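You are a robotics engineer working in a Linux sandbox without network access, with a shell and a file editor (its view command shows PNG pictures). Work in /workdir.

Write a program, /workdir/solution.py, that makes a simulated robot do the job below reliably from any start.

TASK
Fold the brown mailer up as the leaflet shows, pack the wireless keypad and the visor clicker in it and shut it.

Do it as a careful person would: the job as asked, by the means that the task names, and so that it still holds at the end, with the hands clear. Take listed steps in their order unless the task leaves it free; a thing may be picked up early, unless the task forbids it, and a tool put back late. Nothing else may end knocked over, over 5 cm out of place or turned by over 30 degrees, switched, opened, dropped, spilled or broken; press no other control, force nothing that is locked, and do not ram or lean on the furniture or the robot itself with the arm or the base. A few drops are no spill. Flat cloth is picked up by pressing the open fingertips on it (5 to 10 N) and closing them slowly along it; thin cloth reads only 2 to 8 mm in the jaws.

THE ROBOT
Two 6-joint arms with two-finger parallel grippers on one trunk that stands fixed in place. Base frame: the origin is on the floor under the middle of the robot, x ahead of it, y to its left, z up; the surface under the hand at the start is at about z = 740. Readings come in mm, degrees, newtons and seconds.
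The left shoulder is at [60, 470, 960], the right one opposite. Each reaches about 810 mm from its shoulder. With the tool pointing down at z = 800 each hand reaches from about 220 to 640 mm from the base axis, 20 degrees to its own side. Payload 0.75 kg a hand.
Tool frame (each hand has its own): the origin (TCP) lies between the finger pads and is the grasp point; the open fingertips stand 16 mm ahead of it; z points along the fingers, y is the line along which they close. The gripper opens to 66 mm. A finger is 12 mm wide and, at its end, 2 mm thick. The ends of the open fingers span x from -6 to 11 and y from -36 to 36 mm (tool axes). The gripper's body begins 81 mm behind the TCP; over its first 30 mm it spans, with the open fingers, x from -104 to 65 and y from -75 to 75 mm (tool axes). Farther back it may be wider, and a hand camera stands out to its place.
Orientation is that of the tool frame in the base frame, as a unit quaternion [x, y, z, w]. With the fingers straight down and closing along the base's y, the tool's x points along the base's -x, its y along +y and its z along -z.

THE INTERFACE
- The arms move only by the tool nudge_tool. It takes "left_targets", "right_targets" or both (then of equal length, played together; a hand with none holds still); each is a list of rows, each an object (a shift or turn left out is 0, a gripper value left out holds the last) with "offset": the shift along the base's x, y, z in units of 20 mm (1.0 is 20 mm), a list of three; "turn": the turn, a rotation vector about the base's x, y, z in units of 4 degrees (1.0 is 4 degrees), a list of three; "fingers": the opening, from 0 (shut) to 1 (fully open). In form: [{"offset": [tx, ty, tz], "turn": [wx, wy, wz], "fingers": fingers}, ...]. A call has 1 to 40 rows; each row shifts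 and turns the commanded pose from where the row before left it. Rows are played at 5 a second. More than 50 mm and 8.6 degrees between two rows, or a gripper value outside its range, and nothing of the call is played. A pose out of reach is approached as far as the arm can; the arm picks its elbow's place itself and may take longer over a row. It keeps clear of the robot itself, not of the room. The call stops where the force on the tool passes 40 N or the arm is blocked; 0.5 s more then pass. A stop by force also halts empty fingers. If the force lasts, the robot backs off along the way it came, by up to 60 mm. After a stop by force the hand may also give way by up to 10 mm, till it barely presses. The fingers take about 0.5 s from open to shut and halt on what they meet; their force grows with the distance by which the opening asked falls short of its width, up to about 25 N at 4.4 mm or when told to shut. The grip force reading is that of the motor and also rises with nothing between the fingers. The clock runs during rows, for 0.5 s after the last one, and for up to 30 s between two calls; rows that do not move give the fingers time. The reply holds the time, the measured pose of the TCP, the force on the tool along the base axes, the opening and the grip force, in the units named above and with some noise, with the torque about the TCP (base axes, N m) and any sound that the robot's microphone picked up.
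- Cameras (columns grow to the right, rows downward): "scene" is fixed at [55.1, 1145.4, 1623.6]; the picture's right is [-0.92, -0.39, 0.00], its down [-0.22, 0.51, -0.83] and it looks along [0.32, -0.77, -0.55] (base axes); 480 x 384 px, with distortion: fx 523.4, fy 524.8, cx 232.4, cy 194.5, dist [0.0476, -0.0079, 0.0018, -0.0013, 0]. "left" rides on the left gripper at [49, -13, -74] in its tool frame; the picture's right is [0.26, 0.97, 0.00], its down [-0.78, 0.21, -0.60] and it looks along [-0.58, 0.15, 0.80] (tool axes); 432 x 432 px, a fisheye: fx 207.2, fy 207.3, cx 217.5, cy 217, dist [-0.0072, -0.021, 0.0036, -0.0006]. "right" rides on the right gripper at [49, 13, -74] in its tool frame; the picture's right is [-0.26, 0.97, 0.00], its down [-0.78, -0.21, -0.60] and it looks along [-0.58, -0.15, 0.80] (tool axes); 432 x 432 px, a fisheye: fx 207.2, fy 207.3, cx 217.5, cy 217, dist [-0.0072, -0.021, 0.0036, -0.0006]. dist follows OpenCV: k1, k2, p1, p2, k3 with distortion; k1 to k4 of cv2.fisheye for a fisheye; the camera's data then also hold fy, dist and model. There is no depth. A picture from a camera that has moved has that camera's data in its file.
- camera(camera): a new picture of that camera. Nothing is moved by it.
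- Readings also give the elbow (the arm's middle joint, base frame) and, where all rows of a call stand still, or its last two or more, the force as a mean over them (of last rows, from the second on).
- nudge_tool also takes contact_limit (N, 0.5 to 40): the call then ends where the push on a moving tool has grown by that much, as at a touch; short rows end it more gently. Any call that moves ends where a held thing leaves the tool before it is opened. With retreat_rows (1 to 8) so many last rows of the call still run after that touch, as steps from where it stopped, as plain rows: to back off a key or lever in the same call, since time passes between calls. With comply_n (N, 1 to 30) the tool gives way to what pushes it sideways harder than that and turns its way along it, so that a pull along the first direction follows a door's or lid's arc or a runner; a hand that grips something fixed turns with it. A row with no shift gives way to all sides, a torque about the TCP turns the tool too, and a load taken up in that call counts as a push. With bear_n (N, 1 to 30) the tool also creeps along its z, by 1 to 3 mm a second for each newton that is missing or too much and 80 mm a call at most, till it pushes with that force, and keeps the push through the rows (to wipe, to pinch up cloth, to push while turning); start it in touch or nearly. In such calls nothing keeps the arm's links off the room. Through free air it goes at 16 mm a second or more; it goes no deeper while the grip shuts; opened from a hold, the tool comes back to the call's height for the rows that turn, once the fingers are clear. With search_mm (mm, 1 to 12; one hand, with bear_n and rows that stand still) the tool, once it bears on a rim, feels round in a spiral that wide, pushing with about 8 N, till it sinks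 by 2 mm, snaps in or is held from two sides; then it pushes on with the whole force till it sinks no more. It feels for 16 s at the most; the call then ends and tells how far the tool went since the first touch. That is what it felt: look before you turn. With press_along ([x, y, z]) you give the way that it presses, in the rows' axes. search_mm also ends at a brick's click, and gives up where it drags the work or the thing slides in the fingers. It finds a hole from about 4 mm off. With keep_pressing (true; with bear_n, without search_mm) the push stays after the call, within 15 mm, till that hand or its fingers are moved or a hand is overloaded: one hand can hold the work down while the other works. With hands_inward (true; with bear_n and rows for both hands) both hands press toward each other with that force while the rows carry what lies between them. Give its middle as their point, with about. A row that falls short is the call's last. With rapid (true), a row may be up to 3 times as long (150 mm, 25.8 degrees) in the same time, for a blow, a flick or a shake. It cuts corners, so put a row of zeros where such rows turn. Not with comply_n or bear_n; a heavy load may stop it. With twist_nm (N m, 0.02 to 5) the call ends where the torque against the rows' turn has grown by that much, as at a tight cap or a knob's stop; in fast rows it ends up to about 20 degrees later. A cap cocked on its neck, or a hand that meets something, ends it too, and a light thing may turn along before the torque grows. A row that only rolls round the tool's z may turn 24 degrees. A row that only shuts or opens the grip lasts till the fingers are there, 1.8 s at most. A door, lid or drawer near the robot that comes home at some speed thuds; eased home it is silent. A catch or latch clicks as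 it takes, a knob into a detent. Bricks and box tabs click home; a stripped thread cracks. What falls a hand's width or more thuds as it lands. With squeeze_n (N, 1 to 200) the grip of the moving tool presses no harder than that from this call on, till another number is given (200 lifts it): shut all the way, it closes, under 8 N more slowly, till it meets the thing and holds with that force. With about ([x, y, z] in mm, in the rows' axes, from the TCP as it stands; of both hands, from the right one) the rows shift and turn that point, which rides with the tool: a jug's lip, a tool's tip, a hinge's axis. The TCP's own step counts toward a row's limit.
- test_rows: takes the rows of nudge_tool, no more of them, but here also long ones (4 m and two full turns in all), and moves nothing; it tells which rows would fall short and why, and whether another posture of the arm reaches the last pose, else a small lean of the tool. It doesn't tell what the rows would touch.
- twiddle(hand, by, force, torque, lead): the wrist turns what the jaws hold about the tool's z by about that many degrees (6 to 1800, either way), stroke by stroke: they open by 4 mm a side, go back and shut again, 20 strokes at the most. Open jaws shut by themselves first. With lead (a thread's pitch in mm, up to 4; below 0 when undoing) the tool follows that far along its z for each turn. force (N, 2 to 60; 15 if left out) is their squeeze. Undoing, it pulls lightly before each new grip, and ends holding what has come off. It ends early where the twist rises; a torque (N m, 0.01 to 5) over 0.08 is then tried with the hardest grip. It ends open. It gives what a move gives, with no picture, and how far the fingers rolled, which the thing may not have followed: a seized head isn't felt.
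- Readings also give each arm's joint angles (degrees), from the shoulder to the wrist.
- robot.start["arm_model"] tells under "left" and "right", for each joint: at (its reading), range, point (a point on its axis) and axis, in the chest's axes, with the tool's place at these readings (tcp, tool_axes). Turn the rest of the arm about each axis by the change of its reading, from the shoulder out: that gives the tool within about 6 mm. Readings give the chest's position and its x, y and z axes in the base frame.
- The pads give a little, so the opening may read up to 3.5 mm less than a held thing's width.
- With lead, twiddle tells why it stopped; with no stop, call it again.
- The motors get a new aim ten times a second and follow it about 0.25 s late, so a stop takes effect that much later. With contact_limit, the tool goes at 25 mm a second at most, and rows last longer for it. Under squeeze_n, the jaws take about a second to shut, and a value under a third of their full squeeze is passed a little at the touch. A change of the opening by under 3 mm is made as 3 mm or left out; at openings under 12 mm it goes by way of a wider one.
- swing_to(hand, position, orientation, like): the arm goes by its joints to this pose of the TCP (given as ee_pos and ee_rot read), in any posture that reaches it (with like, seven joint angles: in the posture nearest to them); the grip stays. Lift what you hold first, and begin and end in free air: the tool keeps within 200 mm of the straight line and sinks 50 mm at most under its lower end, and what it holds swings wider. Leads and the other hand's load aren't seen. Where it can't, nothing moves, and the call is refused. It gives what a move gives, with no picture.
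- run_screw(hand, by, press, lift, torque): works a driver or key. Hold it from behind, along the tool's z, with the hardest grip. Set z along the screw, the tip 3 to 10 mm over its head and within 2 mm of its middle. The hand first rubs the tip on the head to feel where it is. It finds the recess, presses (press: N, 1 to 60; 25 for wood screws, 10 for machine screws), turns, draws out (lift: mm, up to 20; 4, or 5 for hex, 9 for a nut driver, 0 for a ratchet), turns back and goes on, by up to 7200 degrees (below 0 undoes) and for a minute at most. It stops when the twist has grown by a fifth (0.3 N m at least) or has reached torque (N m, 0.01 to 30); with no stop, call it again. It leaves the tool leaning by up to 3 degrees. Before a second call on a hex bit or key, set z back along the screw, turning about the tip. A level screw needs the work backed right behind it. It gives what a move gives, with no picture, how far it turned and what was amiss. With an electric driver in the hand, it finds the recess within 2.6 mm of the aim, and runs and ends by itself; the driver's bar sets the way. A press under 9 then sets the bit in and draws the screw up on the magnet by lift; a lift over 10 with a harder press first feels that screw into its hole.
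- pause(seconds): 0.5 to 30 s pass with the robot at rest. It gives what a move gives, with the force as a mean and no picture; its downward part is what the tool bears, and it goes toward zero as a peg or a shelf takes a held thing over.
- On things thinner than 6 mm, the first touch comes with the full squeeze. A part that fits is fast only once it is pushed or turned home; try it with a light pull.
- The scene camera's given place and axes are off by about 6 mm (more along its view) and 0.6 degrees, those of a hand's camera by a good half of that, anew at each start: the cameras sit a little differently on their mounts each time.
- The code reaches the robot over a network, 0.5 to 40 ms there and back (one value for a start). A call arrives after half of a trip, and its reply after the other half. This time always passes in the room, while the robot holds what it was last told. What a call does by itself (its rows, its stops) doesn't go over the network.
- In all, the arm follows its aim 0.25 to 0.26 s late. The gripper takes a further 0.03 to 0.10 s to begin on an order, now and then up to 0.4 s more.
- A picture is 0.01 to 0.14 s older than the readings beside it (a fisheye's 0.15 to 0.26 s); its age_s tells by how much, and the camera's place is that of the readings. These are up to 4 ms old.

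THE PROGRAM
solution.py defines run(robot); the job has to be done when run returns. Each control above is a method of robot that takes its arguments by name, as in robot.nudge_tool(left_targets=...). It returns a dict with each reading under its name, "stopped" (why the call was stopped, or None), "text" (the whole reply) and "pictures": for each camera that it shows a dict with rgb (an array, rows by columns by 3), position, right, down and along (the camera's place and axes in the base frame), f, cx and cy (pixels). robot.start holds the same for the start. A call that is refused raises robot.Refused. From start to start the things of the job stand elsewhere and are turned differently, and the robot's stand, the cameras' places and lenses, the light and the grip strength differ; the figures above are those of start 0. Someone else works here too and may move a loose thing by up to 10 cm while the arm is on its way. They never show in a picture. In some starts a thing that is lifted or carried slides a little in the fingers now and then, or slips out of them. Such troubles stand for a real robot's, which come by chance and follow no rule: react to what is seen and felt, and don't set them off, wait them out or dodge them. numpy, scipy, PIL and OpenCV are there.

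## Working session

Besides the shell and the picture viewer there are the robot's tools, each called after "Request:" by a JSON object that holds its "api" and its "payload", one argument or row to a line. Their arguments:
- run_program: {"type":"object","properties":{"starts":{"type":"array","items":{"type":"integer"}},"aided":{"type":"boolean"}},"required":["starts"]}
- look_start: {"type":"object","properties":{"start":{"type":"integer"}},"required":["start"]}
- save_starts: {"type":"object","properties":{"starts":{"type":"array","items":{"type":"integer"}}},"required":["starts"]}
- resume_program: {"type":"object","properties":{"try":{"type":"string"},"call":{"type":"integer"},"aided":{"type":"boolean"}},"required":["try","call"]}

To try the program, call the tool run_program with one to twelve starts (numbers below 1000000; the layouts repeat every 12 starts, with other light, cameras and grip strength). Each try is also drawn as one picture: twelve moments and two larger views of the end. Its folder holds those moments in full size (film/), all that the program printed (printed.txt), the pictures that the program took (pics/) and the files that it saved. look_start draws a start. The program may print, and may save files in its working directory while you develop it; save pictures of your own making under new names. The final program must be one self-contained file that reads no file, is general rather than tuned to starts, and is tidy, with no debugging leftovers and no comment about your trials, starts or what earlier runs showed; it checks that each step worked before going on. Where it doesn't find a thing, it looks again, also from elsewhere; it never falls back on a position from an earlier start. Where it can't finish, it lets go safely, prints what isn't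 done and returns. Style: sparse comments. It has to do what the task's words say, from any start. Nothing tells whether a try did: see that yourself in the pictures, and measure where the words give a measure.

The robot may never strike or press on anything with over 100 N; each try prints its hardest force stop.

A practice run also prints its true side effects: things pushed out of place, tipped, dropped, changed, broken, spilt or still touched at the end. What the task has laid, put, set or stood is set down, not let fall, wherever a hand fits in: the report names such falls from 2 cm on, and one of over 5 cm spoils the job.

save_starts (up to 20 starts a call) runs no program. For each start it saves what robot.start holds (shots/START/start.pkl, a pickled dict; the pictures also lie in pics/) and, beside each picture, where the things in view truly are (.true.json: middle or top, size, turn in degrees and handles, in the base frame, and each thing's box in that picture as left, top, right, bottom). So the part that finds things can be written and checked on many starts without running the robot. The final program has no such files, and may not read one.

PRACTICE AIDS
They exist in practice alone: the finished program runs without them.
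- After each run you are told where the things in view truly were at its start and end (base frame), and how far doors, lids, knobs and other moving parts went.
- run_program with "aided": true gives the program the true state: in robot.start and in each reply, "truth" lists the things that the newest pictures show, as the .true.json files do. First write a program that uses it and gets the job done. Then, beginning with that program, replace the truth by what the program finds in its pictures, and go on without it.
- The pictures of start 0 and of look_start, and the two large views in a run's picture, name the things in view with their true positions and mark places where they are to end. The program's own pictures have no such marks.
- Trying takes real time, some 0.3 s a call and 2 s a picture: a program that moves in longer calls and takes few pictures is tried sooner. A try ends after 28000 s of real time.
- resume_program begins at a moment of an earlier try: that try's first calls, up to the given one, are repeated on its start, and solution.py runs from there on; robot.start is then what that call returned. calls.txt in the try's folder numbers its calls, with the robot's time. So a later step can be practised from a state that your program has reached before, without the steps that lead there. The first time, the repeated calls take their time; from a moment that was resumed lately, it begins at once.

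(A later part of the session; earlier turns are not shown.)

```bash
cd /workdir && ls -la . src dev
```

```text
.:
total 76
drwxr-xr-x  9 agent agent  4096 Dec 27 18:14 .
drwxr-xr-x 22 root  root   4096 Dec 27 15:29 ..
drwxr-xr-x  3 agent agent  4096 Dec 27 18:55 dev
drwxr-xr-x  2 agent agent  4096 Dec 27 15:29 pics
drwxr-xr-x 19 agent agent  4096 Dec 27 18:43 runs
drwxr-xr-x 34 agent agent  4096 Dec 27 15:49 shots
-rw-r--r--  1 agent agent 32209 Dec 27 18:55 solution.py
drwxr-xr-x  2 agent agent  4096 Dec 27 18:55 src
drwxr-xr-x  3 agent agent  4096 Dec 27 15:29 start0
-rw-r--r--  1 agent agent   860 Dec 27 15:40 tools_truth.py
drwxr-xr-x  2 agent agent  4096 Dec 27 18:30 v

dev:
total 244
drwxr-xr-x 3 agent agent  4096 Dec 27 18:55 .
drwxr-xr-x 9 agent agent  4096 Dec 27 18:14 ..
drwxr-xr-x 2 agent agent  4096 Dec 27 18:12 __pycache__
-rw-r--r-- 1 agent agent  1370 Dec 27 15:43 base.py
-rw-r--r-- 1 agent agent   911 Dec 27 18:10 cal1.py
-rw-r--r-- 1 agent agent 93657 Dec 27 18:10 cal19.pkl
-rw-r--r-- 1 agent agent  1370 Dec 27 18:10 cal2.py
-rw-r--r-- 1 agent agent  2141 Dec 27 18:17 cal55.pkl
-rw-r--r-- 1 agent agent  1824 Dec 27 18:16 e1.py
-rw-r--r-- 1 agent agent  2336 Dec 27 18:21 e2.py
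-rw-r--r-- 1 agent agent  1836 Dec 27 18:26 e3.py
-rw-r--r-- 1 agent agent  1479 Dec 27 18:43 e4.py
-rw-r--r-- 1 agent agent  2954 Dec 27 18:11 exp.py
-rw-r--r-- 1 agent agent  2894 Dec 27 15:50 fit0.py
-rw-r--r-- 1 agent agent   577 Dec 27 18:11 fr1.py
-rw-r--r-- 1 agent agent   628 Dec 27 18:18 g1.py
-rw-r--r-- 1 agent agent  1133 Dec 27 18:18 g2.py
-rw-r--r-- 1 agent agent  4417 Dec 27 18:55 harness.py
-rw-r--r-- 1 agent agent  2293 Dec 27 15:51 kin.py
-rw-r--r-- 1 agent agent 32209 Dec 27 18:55 lib.py
-rw-r--r-- 1 agent agent   302 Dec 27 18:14 mk.py
-rw-r--r-- 1 agent agent  1091 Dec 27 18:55 off.py
-rw-r--r-- 1 agent agent   643 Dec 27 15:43 r1.py
-rw-r--r-- 1 agent agent   396 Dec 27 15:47 r2.py
-rw-r--r-- 1 agent agent  1019 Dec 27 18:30 sheet.py
-rw-r--r-- 1 agent agent   429 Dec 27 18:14 t1.py
-rw-r--r-- 1 agent agent   422 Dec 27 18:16 t2.py
-rw-r--r-- 1 agent agent   558 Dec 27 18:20 t3.py
-rw-r--r-- 1 agent agent   465 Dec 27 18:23 t4.py
-rw-r--r-- 1 agent agent   289 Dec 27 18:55 t5.py
-rw-r--r-- 1 agent agent  1032 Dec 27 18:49 top.py

src:
total 52
drwxr-xr-x 2 agent agent 4096 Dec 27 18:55 .
drwxr-xr-x 9 agent agent 4096 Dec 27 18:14 ..
-rw-r--r-- 1 agent agent 6336 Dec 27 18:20 a_geom.py
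-rw-r--r-- 1 agent agent 3748 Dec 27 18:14 b_model.py
-rw-r--r-- 1 agent agent 4151 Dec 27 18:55 c_fit.py
-rw-r--r-- 1 agent agent 8663 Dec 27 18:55 d_arms.py
-rw-r--r-- 1 agent agent 2343 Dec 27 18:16 e_calib.py
-rw-r--r-- 1 agent agent 3768 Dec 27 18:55 f_shape.py
-rw-r--r-- 1 agent agent 3200 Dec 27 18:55 g_world.py
```

```bash
cd /workdir && cat src/a_geom.py src/b_model.py src/c_fit.py
```

```text
import cv2
import numpy as np
from numpy.linalg import inv, norm
from scipy.ndimage import gaussian_filter, map_coordinates
from scipy.optimize import least_squares
from scipy.spatial import ConvexHull
from scipy.spatial.transform import Rotation

TABLE = 740.0
HANDS = ("left", "right")
SIDE = {"left": -1, "right": 1}
OTHER = {"left": "right", "right": "left"}
UP = np.array([0.0, 0.0, 1.0])


class Trouble(Exception):
    """A step that could not be done."""


# ---------------------------------------------------------------- geometry

def pose(p=(0, 0, 0), R=np.eye(3)):
    T = np.eye(4)
    T[:3, :3], T[:3, 3] = R, p
    return T


def unit(v):
    v = np.asarray(v, float)
    return v / (norm(v, axis=-1, keepdims=True) + 1e-12)


def sin(deg):
    return np.sin(np.radians(deg))


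def cos(deg):
    return np.cos(np.radians(deg))


def heading(v):
    return np.degrees(np.arctan2(v[1], v[0]))


def wrap(deg):
    return (deg + 180) % 360 - 180


def rot(axis, deg):
    R, i, j = np.eye(3), (axis + 1) % 3, (axis + 2) % 3
    R[i, i] = R[j, j] = cos(deg)
    R[j, i], R[i, j] = sin(deg), -sin(deg)
    return R


def turn(vector):
    return cv2.Rodrigues(np.radians(np.asarray(vector, float)))[0]


def turn_of(R):
    return Rotation.from_matrix(R[:3, :3]).as_rotvec(degrees=True)


def aim(z, y):
    z, y = unit(z), np.asarray(y, float)
    y = unit(y - z * (y @ z))
    return np.array([np.cross(y, z), y, z]).T


def at(T, points):
    return np.asarray(points, float) @ T[:3, :3].T + T[:3, 3]


def small(x):
    return pose(x[:3], turn(x[3:6]))


def on_table(x, y, yaw):
    return pose((x, y, TABLE), rot(2, yaw))


def shifted(T, v):
    return pose(T[:3, 3] + v, T[:3, :3])


def between(A, B, t):
    R = turn(t * turn_of(B[:3, :3] @ A[:3, :3].T)) @ A[:3, :3]
    return pose(A[:3, 3] + t * (B[:3, 3] - A[:3, 3]), R)


DOWN = aim((0, 0, -1), (0, 1, 0))


# -------------------------------------------------------------- kinematics

Q_LOW = np.array([-175.0, -104, 2, -175, -105, -175])
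Q_HIGH = np.array([175.0, 70, 178, 175, 126, 175])
FLANGE = aim((1, 0, 0), (0, 1, 0))
UPPER_ARM = np.hypot(60, 300)


def shoulder(hand):
    return np.array([60.0, -470.0 * SIDE[hand], 960.0])


def chain(hand, q):
    """The tool's pose, and a point and the axis of each joint."""
    s, p, R = SIDE[hand], shoulder(hand), np.eye(3)
    links = ((2, s, q[0], (0, 0, 0)), (1, 1, q[1], (60, 0, 300)), (1, 1, q[2] - 90, (200, 0, 0)),
             (0, s, q[3], (100, 0, 0)), (1, 1, q[4], (105, 0, 0)), (0, s, q[5], (95, 0, 0)))
    points, axes = [], []
    for axis, sign, angle, link in links:
        points.append(p)
        axes.append(sign * R[:, axis])
        R = R @ rot(axis, sign * angle)
        p = p + R @ link
    return pose(p, R @ FLANGE), np.array(points), np.array(axes)


def forward(hand, q):
    return chain(hand, q)[0]


def postures(hand, T):
    """Both wrist postures that give this pose, whatever the joints' ranges."""
    s, w = SIDE[hand], T[:3, 3] - 200 * T[:3, 2] - shoulder(hand)
    r, d = np.hypot(w[0], w[1]), norm(w)
    if not 20 < d < UPPER_ARM + 299.9:
        return []
    lean = 90 - heading((r, w[2])) - np.degrees(np.arccos((UPPER_ARM ** 2 + d * d - 9e4) / (2 * UPPER_ARM * d)))
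    q2 = lean - heading((300, 60))
    dip = heading((r - UPPER_ARM * sin(lean), UPPER_ARM * cos(lean) - w[2]))
    R = (rot(2, heading(w)) @ rot(1, dip)).T @ T[:3, :3] @ FLANGE.T
    bend = np.degrees(np.arccos(np.clip(R[0, 0], -1, 1)))
    return [np.array([s * heading(w), q2, dip + 90 - q2, s * heading((-k * R[2, 0], k * R[1, 0])), k * bend,
                      s * heading((k * R[0, 2], k * R[0, 1]))]) for k in (1, -1)]


# ----------------------------------------------------------------- cameras

class View:
    """One picture with its lens and its place."""

    def __init__(self, picture):
        self.rgb = np.asarray(picture["rgb"])
        self.lens = picture
        self.fisheye = picture.get("model") == "fisheye"
        self.dist = np.array(picture.get("dist", np.zeros(5)), float)
        self.focus = np.array([picture["f"], picture.get("fy", picture["f"])])
        self.centre = np.array([picture["cx"], picture["cy"]])
        u, _, v = np.linalg.svd(np.array([picture["right"], picture["down"], picture["along"]], float).T)
        self.given = pose(picture["position"], u @ v)
        self.T = self.given
        self.smooth = gaussian_filter(self.rgb.astype(np.float32), (0.6, 0.6, 0))
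        self.light = self.smooth.mean(2)
        self.white = np.percentile(self.light, 85)
        self.warm = (self.smooth[..., 0] - self.smooth[..., 2]) / (3 * self.light + 0.1 * self.white)

    def project(self, points, T=None):
        T = self.T if T is None else T
        Q, d = (np.asarray(points, float) - T[:3, 3]) @ T[:3, :3], self.dist
        if self.fisheye:
            r = np.hypot(Q[..., 0], Q[..., 1]) + 1e-9
            a = np.minimum(np.arctan2(r, Q[..., 2]), 1.7)
            b = a * a
            xy = Q[..., :2] * (a * (1 + b * (d[0] + b * (d[1] + b * (d[2] + b * d[3])))) / r)[..., None]
        else:
            x, y = np.moveaxis(np.clip(Q[..., :2] / np.maximum(Q[..., 2:], 1), -1.2, 1.2), -1, 0)
            b = x * x + y * y
            k = 1 + b * (d[0] + b * (d[1] + b * d[4]))
            xy = np.stack([x * k + 2 * d[2] * x * y + d[3] * (b + 2 * x * x),
                           y * k + d[2] * (b + 2 * y * y) + 2 * d[3] * x * y], -1)
        return xy * self.focus + self.centre

    def rays(self, pixels, T=None):
        T = self.T if T is None else T
        want = (np.asarray(pixels, float) - self.centre) / self.focus
        xy = want.copy()
        for _ in range(7):
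            r = norm(xy, axis=-1, keepdims=True) + 1e-9
            D = np.concatenate([xy * np.sin(r) / r, np.cos(r)] if self.fisheye else [xy, np.ones_like(r)], -1)
            xy += want - (self.project(100 * D, np.eye(4)) - self.centre) / self.focus
        return unit(D) @ T[:3, :3].T

    def inside(self, pixels, border=3):
        ok = np.all((pixels > border) & (pixels < np.array(self.light.shape[::-1]) - 1 - border), -1)
        return ok & (norm(pixels - self.centre, axis=-1) < 218 - border) if self.fisheye else ok

    def sample(self, layer, pixels):
        return map_coordinates(layer, [pixels[..., 1], pixels[..., 0]], order=1, mode="nearest")


# -------------------------------------------------------------- the mailer
# Its frame lies on the table under the middle of the floor panel: x to the right, y toward the lid.

CARD = 3.0
HALF_X, HALF_Y, WALL = 88.5, 56.5, 61.0


def both_halves(half):
    return half + [(-x, y) for x, y in reversed(half)]


def blank():
    """Panel name: parent, a point of its crease, the way it lies from there, its outline."""
    panels = {
        "floor": (None, (0, 0), (0, 1), both_halves([(88.5, -56.5), (88.5, 56.5)])),
        "front": ("floor", (0, -56.5), (0, -1), both_halves([(85, -117.3), (85, -56.5)])),
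        "back": ("floor", (0, 56.5), (0, 1), both_halves([(85, 56.5), (85, 117.5)])),
        "lid": ("back", (0, 117.5), (0, 1), both_halves([(77, 117.5), (77, 227)])),
        "tuck": ("lid", (0, 227), (0, 1), both_halves([(72, 227), (72, 264), (69.5, 273), (63, 279.5), (54, 282)])),
    }
    ear = [(85, 59), (133, 59), (137, 63), (137, 99.5), (113, 114.5), (85, 114.5)]
    wing = [(77, 120), (90, 123), (102, 130), (112, 139.5), (121, 151.5), (128, 166), (128, 202.5), (77, 221.5)]
    for hand, s in SIDE.items():
        for name, parent, x, outline in (
                ("front ear", "front", 85, [(x, -y) for x, y in reversed(ear)]),
                ("back ear", "back", 85, ear),
                ("outer", "floor", 88.5, [(88.5, -57.7), (149.3, -57.7), (149.3, 57.7), (88.5, 57.7)]),
                ("top", hand + " outer", 149.3, [(149.3, -53.7), (156.3, -53.7), (156.3, 53.7), (149.3, 53.7)]),
                ("inner", hand + " top", 156.3, [(156.3, -53.7), (215, -51.7), (215, 51.7), (156.3, 53.7)]),
                ("wing", "lid", 77, wing)):
            panels[hand + " " + name] = (parent, (s * x, 0), (s, 0), [(s * a, b) for a, b in outline[::s]])
    return {name: (parent, np.array([*crease, CARD / 2]), np.array([*way, 0.0]), np.array(outline, float))
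            for name, (parent, crease, way, outline) in panels.items()}


PANELS = blank()
CREASES = [name for name in PANELS if name != "floor"]


def unfold(M, angles):
    """For each panel, the transform from the flat blank to where it is now."""
    frames = {"floor": M}
    for name in CREASES:
        parent, crease, way, _ = PANELS[name]
        R = turn(np.cross(way, UP) * angles.get(name, 0.0))
        frames[name] = frames[parent] @ pose(crease - R @ crease, R)
    return frames


def rim_samples(step=5.0):
    """Points along each panel's outline: the panel, the point, the outward normal."""
    rows = []
    for k, (_, _, _, outline) in enumerate(PANELS.values()):
        for a, b in zip(outline, np.roll(outline, -1, 0)):
            n, out = int(norm(b - a) / step), unit((b[1] - a[1], a[0] - b[0]))
            rows += [(k, *(a + (b - a) * (i + 0.5) / n), CARD / 2, *out, 0) for i in range(n)]
    rows = np.array(rows)
    return rows[:, 0].astype(int), rows[:, 1:4], rows[:, 4:7]


RIM_PANEL, RIM_POINT, RIM_OUT = rim_samples()


def depth_in(outline, xy):
    """How far points lie inside a convex outline."""
    edge = np.roll(outline, -1, 0) - outline
    out = unit(edge[:, ::-1] * (1, -1))
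    return ((outline * out).sum(1) - xy @ out.T).min(-1)


def cast(frames, eye, rays, grow=0.0):
    """For each ray, the distance to the first panel that it meets, and that panel's number."""
    best, which = np.full(len(rays), np.inf), np.full(len(rays), -1)
    for k, name in enumerate(PANELS):
        F = frames[name]
        o, d = (eye - F[:3, 3]) @ F[:3, :3], rays @ F[:3, :3]
        t = (CARD / 2 - o[2]) / np.where(np.abs(d[:, 2]) < 1e-6, 1e-6, d[:, 2])
        hit = (t > 0) & (t < best) & (depth_in(PANELS[name][3], o[:2] + t[:, None] * d[:, :2]) > -grow)
        best[hit], which[hit] = t[hit], k
    return best, which


# ------------------------------------------------- fitting it to pictures

def rim_now(frames, index, lift):
    F = np.array([frames[name] for name in PANELS])[RIM_PANEL[index]]
    return np.einsum("nij,nj->ni", F[:, :3, :3], RIM_POINT[index] + lift[:, None] * UP) + F[:, :3, 3]


def silhouette(view, frames):
    """The rim samples that show against the background: number, face, pixel, outward way in the picture."""
    index, eye = np.arange(len(RIM_PANEL)), view.T[:3, 3]
    R = np.array([frames[name][:3, :3] for name in PANELS])[RIM_PANEL]
    P = rim_now(frames, index, np.zeros(len(index)))
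    out, face = np.einsum("nij,nj->ni", R, RIM_OUT), R[:, :, 2]
    sight = unit(P - eye)
    across = unit(np.cross(sight, np.cross(face, out)))
    across *= np.sign((across * out).sum(1))[:, None]
    lift = CARD / 2 * np.sign((across * face).sum(1))
    P = P + lift[:, None] * face
    far = norm(P - eye, axis=1)
    beside = unit(P + across * (3.5 * far / view.focus[0] + 1.5)[:, None] - eye)
    pixel = view.project(P)
    along = unit(view.project(P + 0.5 * np.cross(face, out)) - pixel)
    way = along[:, ::-1] * (1, -1)
    way *= np.sign(((view.project(P + 0.5 * across) - pixel) * way).sum(1))[:, None]
    ok = (cast(frames, eye, beside)[1] < 0) & view.inside(pixel, 5) & (np.abs((sight * face).sum(1)) > 0.15)
    return index[ok], lift[ok], pixel[ok], way[ok]


def match_edges(view, frames, reach):
    """Seeks the step from brown to not brown near each silhouette sample."""
    index, lift, pixel, way = silhouette(view, frames)
    steps = np.arange(-reach - 2, reach + 2.1, 0.5)
    line = pixel[:, None] + way[:, None] * steps[:, None]
    warm, light = view.sample(view.warm, line), view.sample(view.light, line)
    lit = view.inside(line) & (light > 0.36 * view.white)
    drop = (warm[:, :-8] - warm[:, 8:]) * lit[:, :-8] * lit[:, 8:]
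    slope = warm[:, 3:-5] - warm[:, 5:-3]
    k = np.clip(((drop > 0.045) * slope).argmax(1), 1, slope.shape[1] - 2)
    i = np.arange(len(k))
    a, b, c = slope[i, k - 1], slope[i, k], slope[i, k + 1]
    offset = steps[k + 4] + 0.25 * np.clip((a - c) / np.minimum(a - 2 * b + c, -1e-9), -1, 1)
    ok = drop[i, k] > 0.045
    seen = lit[:, len(steps) // 2 - 4] & lit[:, len(steps) // 2 + 4]
    return index[ok], lift[ok], (pixel + way * offset[:, None])[ok], way[ok], int(seen.sum())


def locate_camera(view, frames, reach=28):
    """Moves the view's camera till the mailer's outline fits. Returns the number and share of samples that do."""
    for r in [r for r in (28, 20, 12, 6) if r <= reach] + [3, 2]:
        index, lift, found, way, seen = match_edges(view, frames, r)
        if len(index) < 40:
            return 0, 0.0
        P = rim_now(frames, index, lift)
        fit = least_squares(lambda x: ((view.project(P, view.T @ small(x)) - found) * way).sum(1),
                            np.zeros(6), loss="cauchy", f_scale=max(0.5, r / 6), max_nfev=12)
        view.T = view.T @ small(fit.x)
    good = np.abs(fit.fun) < 1
    view.matches = index[good], lift[good], found[good], way[good]
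    return int(good.sum()), good.sum() / max(seen, 1)


def fit_mailer(views, M, angles, free=(), reaches=(12, 6, 3, 2)):
    """Fits the mailer's place, and the free creases, to views. Returns them with the share of samples that fit."""
    def state(x):
        return M @ pose((x[0], x[1], 0), rot(2, x[2])), {**angles, **{n: angles.get(n, 0) + d for n, d in zip(free, x[3:])}}

    def misses(x):
        frames = unfold(*state(x))
        return np.concatenate([((view.project(rim_now(frames, index, lift)) - found) * way).sum(1)
                               for view, (index, lift, found, way, _) in zip(views, matches)] + [x / spread])

    x, spread = np.zeros(3 + len(free)), np.array([15, 15, 8] + [20] * len(free))
    for reach in reaches:
        frames = unfold(*state(x))
        matches = [match_edges(view, frames, reach) for view in views]
        fit = least_squares(misses, x, loss="cauchy", f_scale=max(0.7, reach / 5), max_nfev=8)
        x = fit.x
    return *state(x), (np.abs(fit.fun[:-len(x)]) < 1.5).sum() / max(1, sum(m[4] for m in matches))
```

```bash
cd /workdir && cat src/d_arms.py src/e_calib.py
```

```text
# ---------------------------------------------------------------- the arms

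STIFFNESS = np.array([3, 3.7, 4.8, 3, 3, 3])  # N m per degree


class Arm:
    """One arm: its calibration, the pose that it is told and the lag of its joints."""

    SPREAD = np.array([3, 3, 3, 4, 4, 4, 8, 8, 6, 3.5, 3.5, 8, 0.35, 0.35, 0.35])

    def __init__(self, hand, reply):
        self.hand = hand
        self.error = np.zeros(15)  # joint zeros, shift of the foot, camera mount
        self.lag = np.array([[-0.2, -2.75, -0.6, -0.15, -0.4, -0.25], [0.2, -0.15, 0.05, 0.15, 0.25, 0.25]])
        self.way = np.zeros(6)
        self.load = np.zeros(6)  # how far the joints are told past their goal, to press
        self.opening = 66.0
        self.update(reply)
        self.told = self.read
        self.goal = self.q

    def update(self, reply):
        h = self.hand
        self.read = pose(reply[h + "_ee_pos"], Rotation.from_quat(reply[h + "_ee_rot"]).as_matrix())
        self.angles = np.delete(np.array(reply[h + "_joint angles"], float), 2)
        self.width = reply[h + "_grip_width"]
        self.force = np.array(reply.get(h + "_mean force", reply[h + "_ft_force"]), float)

    def corrected(self, read, angles, error):
        nominal, true = forward(self.hand, angles), forward(self.hand, angles + error[:6])
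        return pose(read[:3, 3] + (true - nominal)[:3, 3] + error[6:9], true[:3, :3] @ nominal[:3, :3].T @ read[:3, :3])

    @property
    def T(self):
        return self.corrected(self.read, self.angles, self.error)

    @property
    def q(self):
        found = self.postures(self.T)
        return min(found, key=lambda q: np.abs(q - self.angles).sum()) if found else self.angles

    @property
    def target(self):
        return self.pose_at(self.goal)

    def pose_at(self, q):
        return shifted(forward(self.hand, q + self.error[:6]), self.error[6:9])

    def postures(self, T):
        return [q - self.error[:6] for q in postures(self.hand, shifted(T, -self.error[6:9]))]

    def solve(self, T, margin=2.0):
        """The joint readings for a true pose, with the wrist bent down and clear of its singularity."""
        for q in self.postures(T)[:1]:
            if q[4] > 8 + margin and np.all(q > Q_LOW + margin) and np.all(q < Q_HIGH - margin):
                return q
        return None

    def lead(self, q, way):
        told = q + self.load + np.where(way == 0, self.lag.mean(0), np.where(way < 0, self.lag[0], self.lag[1]))
        return forward(self.hand, np.clip(told, Q_LOW + 0.5, Q_HIGH - 0.5))


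def rows_between(A, B):
    return int(max(norm(B[:3, 3] - A[:3, 3]) / 48, norm(turn_of(B @ inv(A))) / 8.3)) + 1


class Hands:
    """Moves both arms in true coordinates."""

    def __init__(self, robot):
        self.robot, self.reply = robot, robot.start
        self.arms = {h: Arm(h, robot.start) for h in HANDS}

    def __getitem__(self, hand):
        return self.arms[hand]

    def take(self, reply):
        self.reply = reply
        for arm in self.arms.values():
            arm.update(reply)

    def swing(self, hand, q):
        arm = self[hand]
        T = arm.lead(q, np.zeros(6))
        self.take(self.robot.swing_to(hand=hand, position=T[:3, 3].tolist(), like=np.insert(q, 2, 0).tolist(),
                                      orientation=Rotation.from_matrix(T[:3, :3]).as_quat().tolist()))
        arm.told, arm.goal, arm.way = T, q, np.zeros(6)

    def send(self, told, still=0, **options):
        """Plays lists of commanded poses. Returns whether they ran to their end."""
        count = max(map(len, told.values()))
        rows = {h: [] for h in told}
        now = {h: self[h].told for h in told}
        for i in range(count):
            to = {h: path[min(i, len(path) - 1)] for h, path in told.items()}
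            n = max(rows_between(now[h], to[h]) for h in told)
            for h in told:
                rows[h] += n * [{"offset": ((to[h] - now[h])[:3, 3] / (20 * n)).tolist(),
                                 "turn": (turn_of(to[h] @ inv(now[h])) / (4 * n)).tolist(),
                                 "fingers": self[h].opening / 66}]
            now = to
        for h in told:
            rows[h] += still * [{"fingers": self[h].opening / 66}]
        for i in range(0, len(rows[h]), 40):
            self.take(self.robot.nudge_tool(**{h + "_targets": r[i:i + 40] for h, r in rows.items()}, **options))
            if self.reply["stopped"] or "out of reach" in self.reply["text"]:
                self.interrupted(told)
                return False
        for h in told:
            self[h].told = now[h]
        return True

    def interrupted(self, hands):
        for h in hands:
            self[h].told, self[h].goal, self[h].way = self[h].read, self[h].q, np.zeros(6)

    def run(self, paths, still=0, **options):
        """Follows lists of joint readings, leading each joint by its friction."""
        told = {}
        for h, path in paths.items():
            arm, told[h] = self[h], []
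            last = arm.goal
            for q in path:
                moved = np.abs(q - last) > 0.08
                arm.way = np.where(moved, np.sign(q - last), arm.way)
                last = np.where(moved, q, last)
                told[h].append(arm.lead(q, arm.way))
            arm.goal = path[-1]
        return self.send(told, still, **options)

    def joint_path(self, hand, poses):
        path = [self[hand].solve(T, 0.5) for T in poses]
        if any(q is None for q in path):
            raise Trouble(f"the {hand} arm cannot reach")
        return path

    def line(self, hand, T, step=15.0, start=None):
        A = self[hand].target if start is None else start
        n = int(max(norm((T - A)[:3, 3]) / step, norm(turn_of(T @ inv(A))) / min(6.0, step))) + 1
        return [between(A, T, (i + 1) / n) for i in range(n)]

    def follow(self, hand, poses, still=0, **options):
        return self.run({hand: self.joint_path(hand, poses)}, still, **options)

    def move(self, hand, T, step=15.0, still=0, **options):
        return self.follow(hand, self.line(hand, T, step), still, **options)

    def arc(self, hand, q, start=None):
        start = self[hand].goal if start is None else start
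        n = int(np.max(np.abs(q - start) * (1.8, 1.8, 1.8, 1, 1, 1)) / 7) + 1
        return [start + (q - start) * (i + 1) / n for i in range(n)]

    def settle(self, hand, within=1.0, tries=5):
        """Works the friction out of a hand that is in free air."""
        arm = self[hand]
        for _ in range(tries):
            if norm(at(arm.T, (0, 0, 16)) - at(arm.target, (0, 0, 16))) < within:
                break
            miss = arm.goal - arm.q
            for j in np.flatnonzero(arm.way):
                k = int(arm.way[j] > 0)
                arm.lag[k, j] += np.clip(0.8 * miss[j], -0.7, 0.7) * (j not in (3, 5))
            arm.way = np.where(np.abs(miss) > (0.05, 0.06, 0.07, 0.3, 0.15, 0.5), np.sign(miss), 0)
            self.send({hand: [arm.lead(arm.goal, arm.way)]}, 1)
        arm.way = np.zeros(6)
        self.send({hand: [arm.lead(arm.goal, arm.way)]})
        return norm((arm.T - arm.target)[:3, 3])

    def touch(self, hand, way=-UP, most=16):
        """Creeps on till the fingertips are held back. Returns whether they were."""
        arm, start = self[hand], self[hand].target
        for step in range(2, most + 1, 2):
            self.follow(hand, [shifted(start, step * way)])
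            if (at(arm.target, TIP) - at(arm.T, TIP)) @ way > 2.8:
                return True
        return False

    def press(self, hand, newtons):
        """Bears down where the hand is now."""
        arm = self[hand]
        T, points, axes = chain(hand, arm.q)
        arm.load = -newtons * np.cross(axes, at(T, TIP) - points)[:, 2] / 1000 / STIFFNESS
        arm.goal, arm.way = arm.q, np.array([0, np.sign(newtons), 0, 0, 0, 0])
        self.send({hand: [between(arm.told, arm.lead(arm.goal, arm.way), t) for t in (0.5, 1)]}, 1)

    def grip(self, hand, opening, **options):
        self[hand].opening = opening
        self.send({hand: [self[hand].told]}, 3, **options)
        return self[hand].width

    def look(self, camera):
        view = View(self.robot.camera(camera=camera)["pictures"][camera])
        view.camera = camera
        if camera in HANDS:
            arm = self[camera]
            view.read, view.angles = arm.read, arm.angles
            view.T = self.camera_pose(view, arm.error)
        return view

    def camera_pose(self, view, error):
        tool = self[view.camera].corrected(view.read, view.angles, error)
        return tool @ inv(view.read) @ view.given @ small(error[9:])


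# ------------------------------------------------------------- calibration

def calibrate(hands, groups):
    """Fits both arms' errors to views of the flat blank. A group is [x, y, yaw] with the views taken there."""
    data = []
    for g, (_, views) in enumerate(groups):
        for view in views:
            index, lift, found, way = [a[::3] for a in view.matches]
            data.append((g, view, RIM_POINT[index] + lift[:, None] * UP, found, way))
    first = np.ravel([place for place, _ in groups])

    def misses(x):
        errors = dict(zip(HANDS, x[:30].reshape(2, 15)))
        out = [x[:30] / np.tile(Arm.SPREAD, 2), (x[30:] - first) / 50]
        for g, view, P, found, way in data:
            T = hands.camera_pose(view, errors[view.camera])
            e = ((view.project(at(on_table(*x[30 + 3 * g:33 + 3 * g]), P), T) - found) * way).sum(1)
            out.append(0.7 * e / (1 + (e / 2) ** 2) ** 0.25)
        return np.concatenate(out)

    x = least_squares(misses, np.concatenate([hands[h].error for h in HANDS] + [first]), max_nfev=12).x
    for h, error in zip(HANDS, x[:30].reshape(2, 15)):
        hands[h].error = error
    for group, place in zip(groups, x[30:].reshape(-1, 3)):
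        group[0] = place
    return np.sqrt(np.mean(misses(x)[len(x):] ** 2))


def viewpoints(arm, M, count):
    """Postures with well spread wrist angles whose camera sees the blank."""
    rng, found = np.random.default_rng(1), []
    for _ in range(2500):
        R = turn(rng.uniform(0, 45) * rot(2, rng.uniform(0, 360))[0]) @ rot(2, rng.uniform(0, 360)) @ DOWN
        sight = R @ (-0.75, -0.15 * SIDE[arm.hand], 0.64)
        if sight[2] > -0.7:
            continue
        eye = at(M, (rng.uniform(-40, 40), rng.uniform(10, 70), 0)) + sight / sight[2] * rng.uniform(180, 250)
        T = pose(eye - R @ (49, 0, -74), R)
        q = arm.solve(T, 7)
        if q is not None and abs(q[3]) < 75 and T[2, 3] > 850 and 260 < T[0, 3] < 440 and at(T, (0, 0, -200))[0] > 190:
            found.append(q)
    found = np.array(found)
    chosen = [found[np.abs(found - np.median(found, 0)).sum(1).argmin()]]
    while len(chosen) < count:
        gaps = norm((found[:, None] - np.array(chosen)) * (2, 2, 1.5, 1, 1.3, 0.5), axis=2).min(1)
        chosen.append(found[gaps.argmax()])
    return sorted(chosen, key=lambda q: q[5])
```

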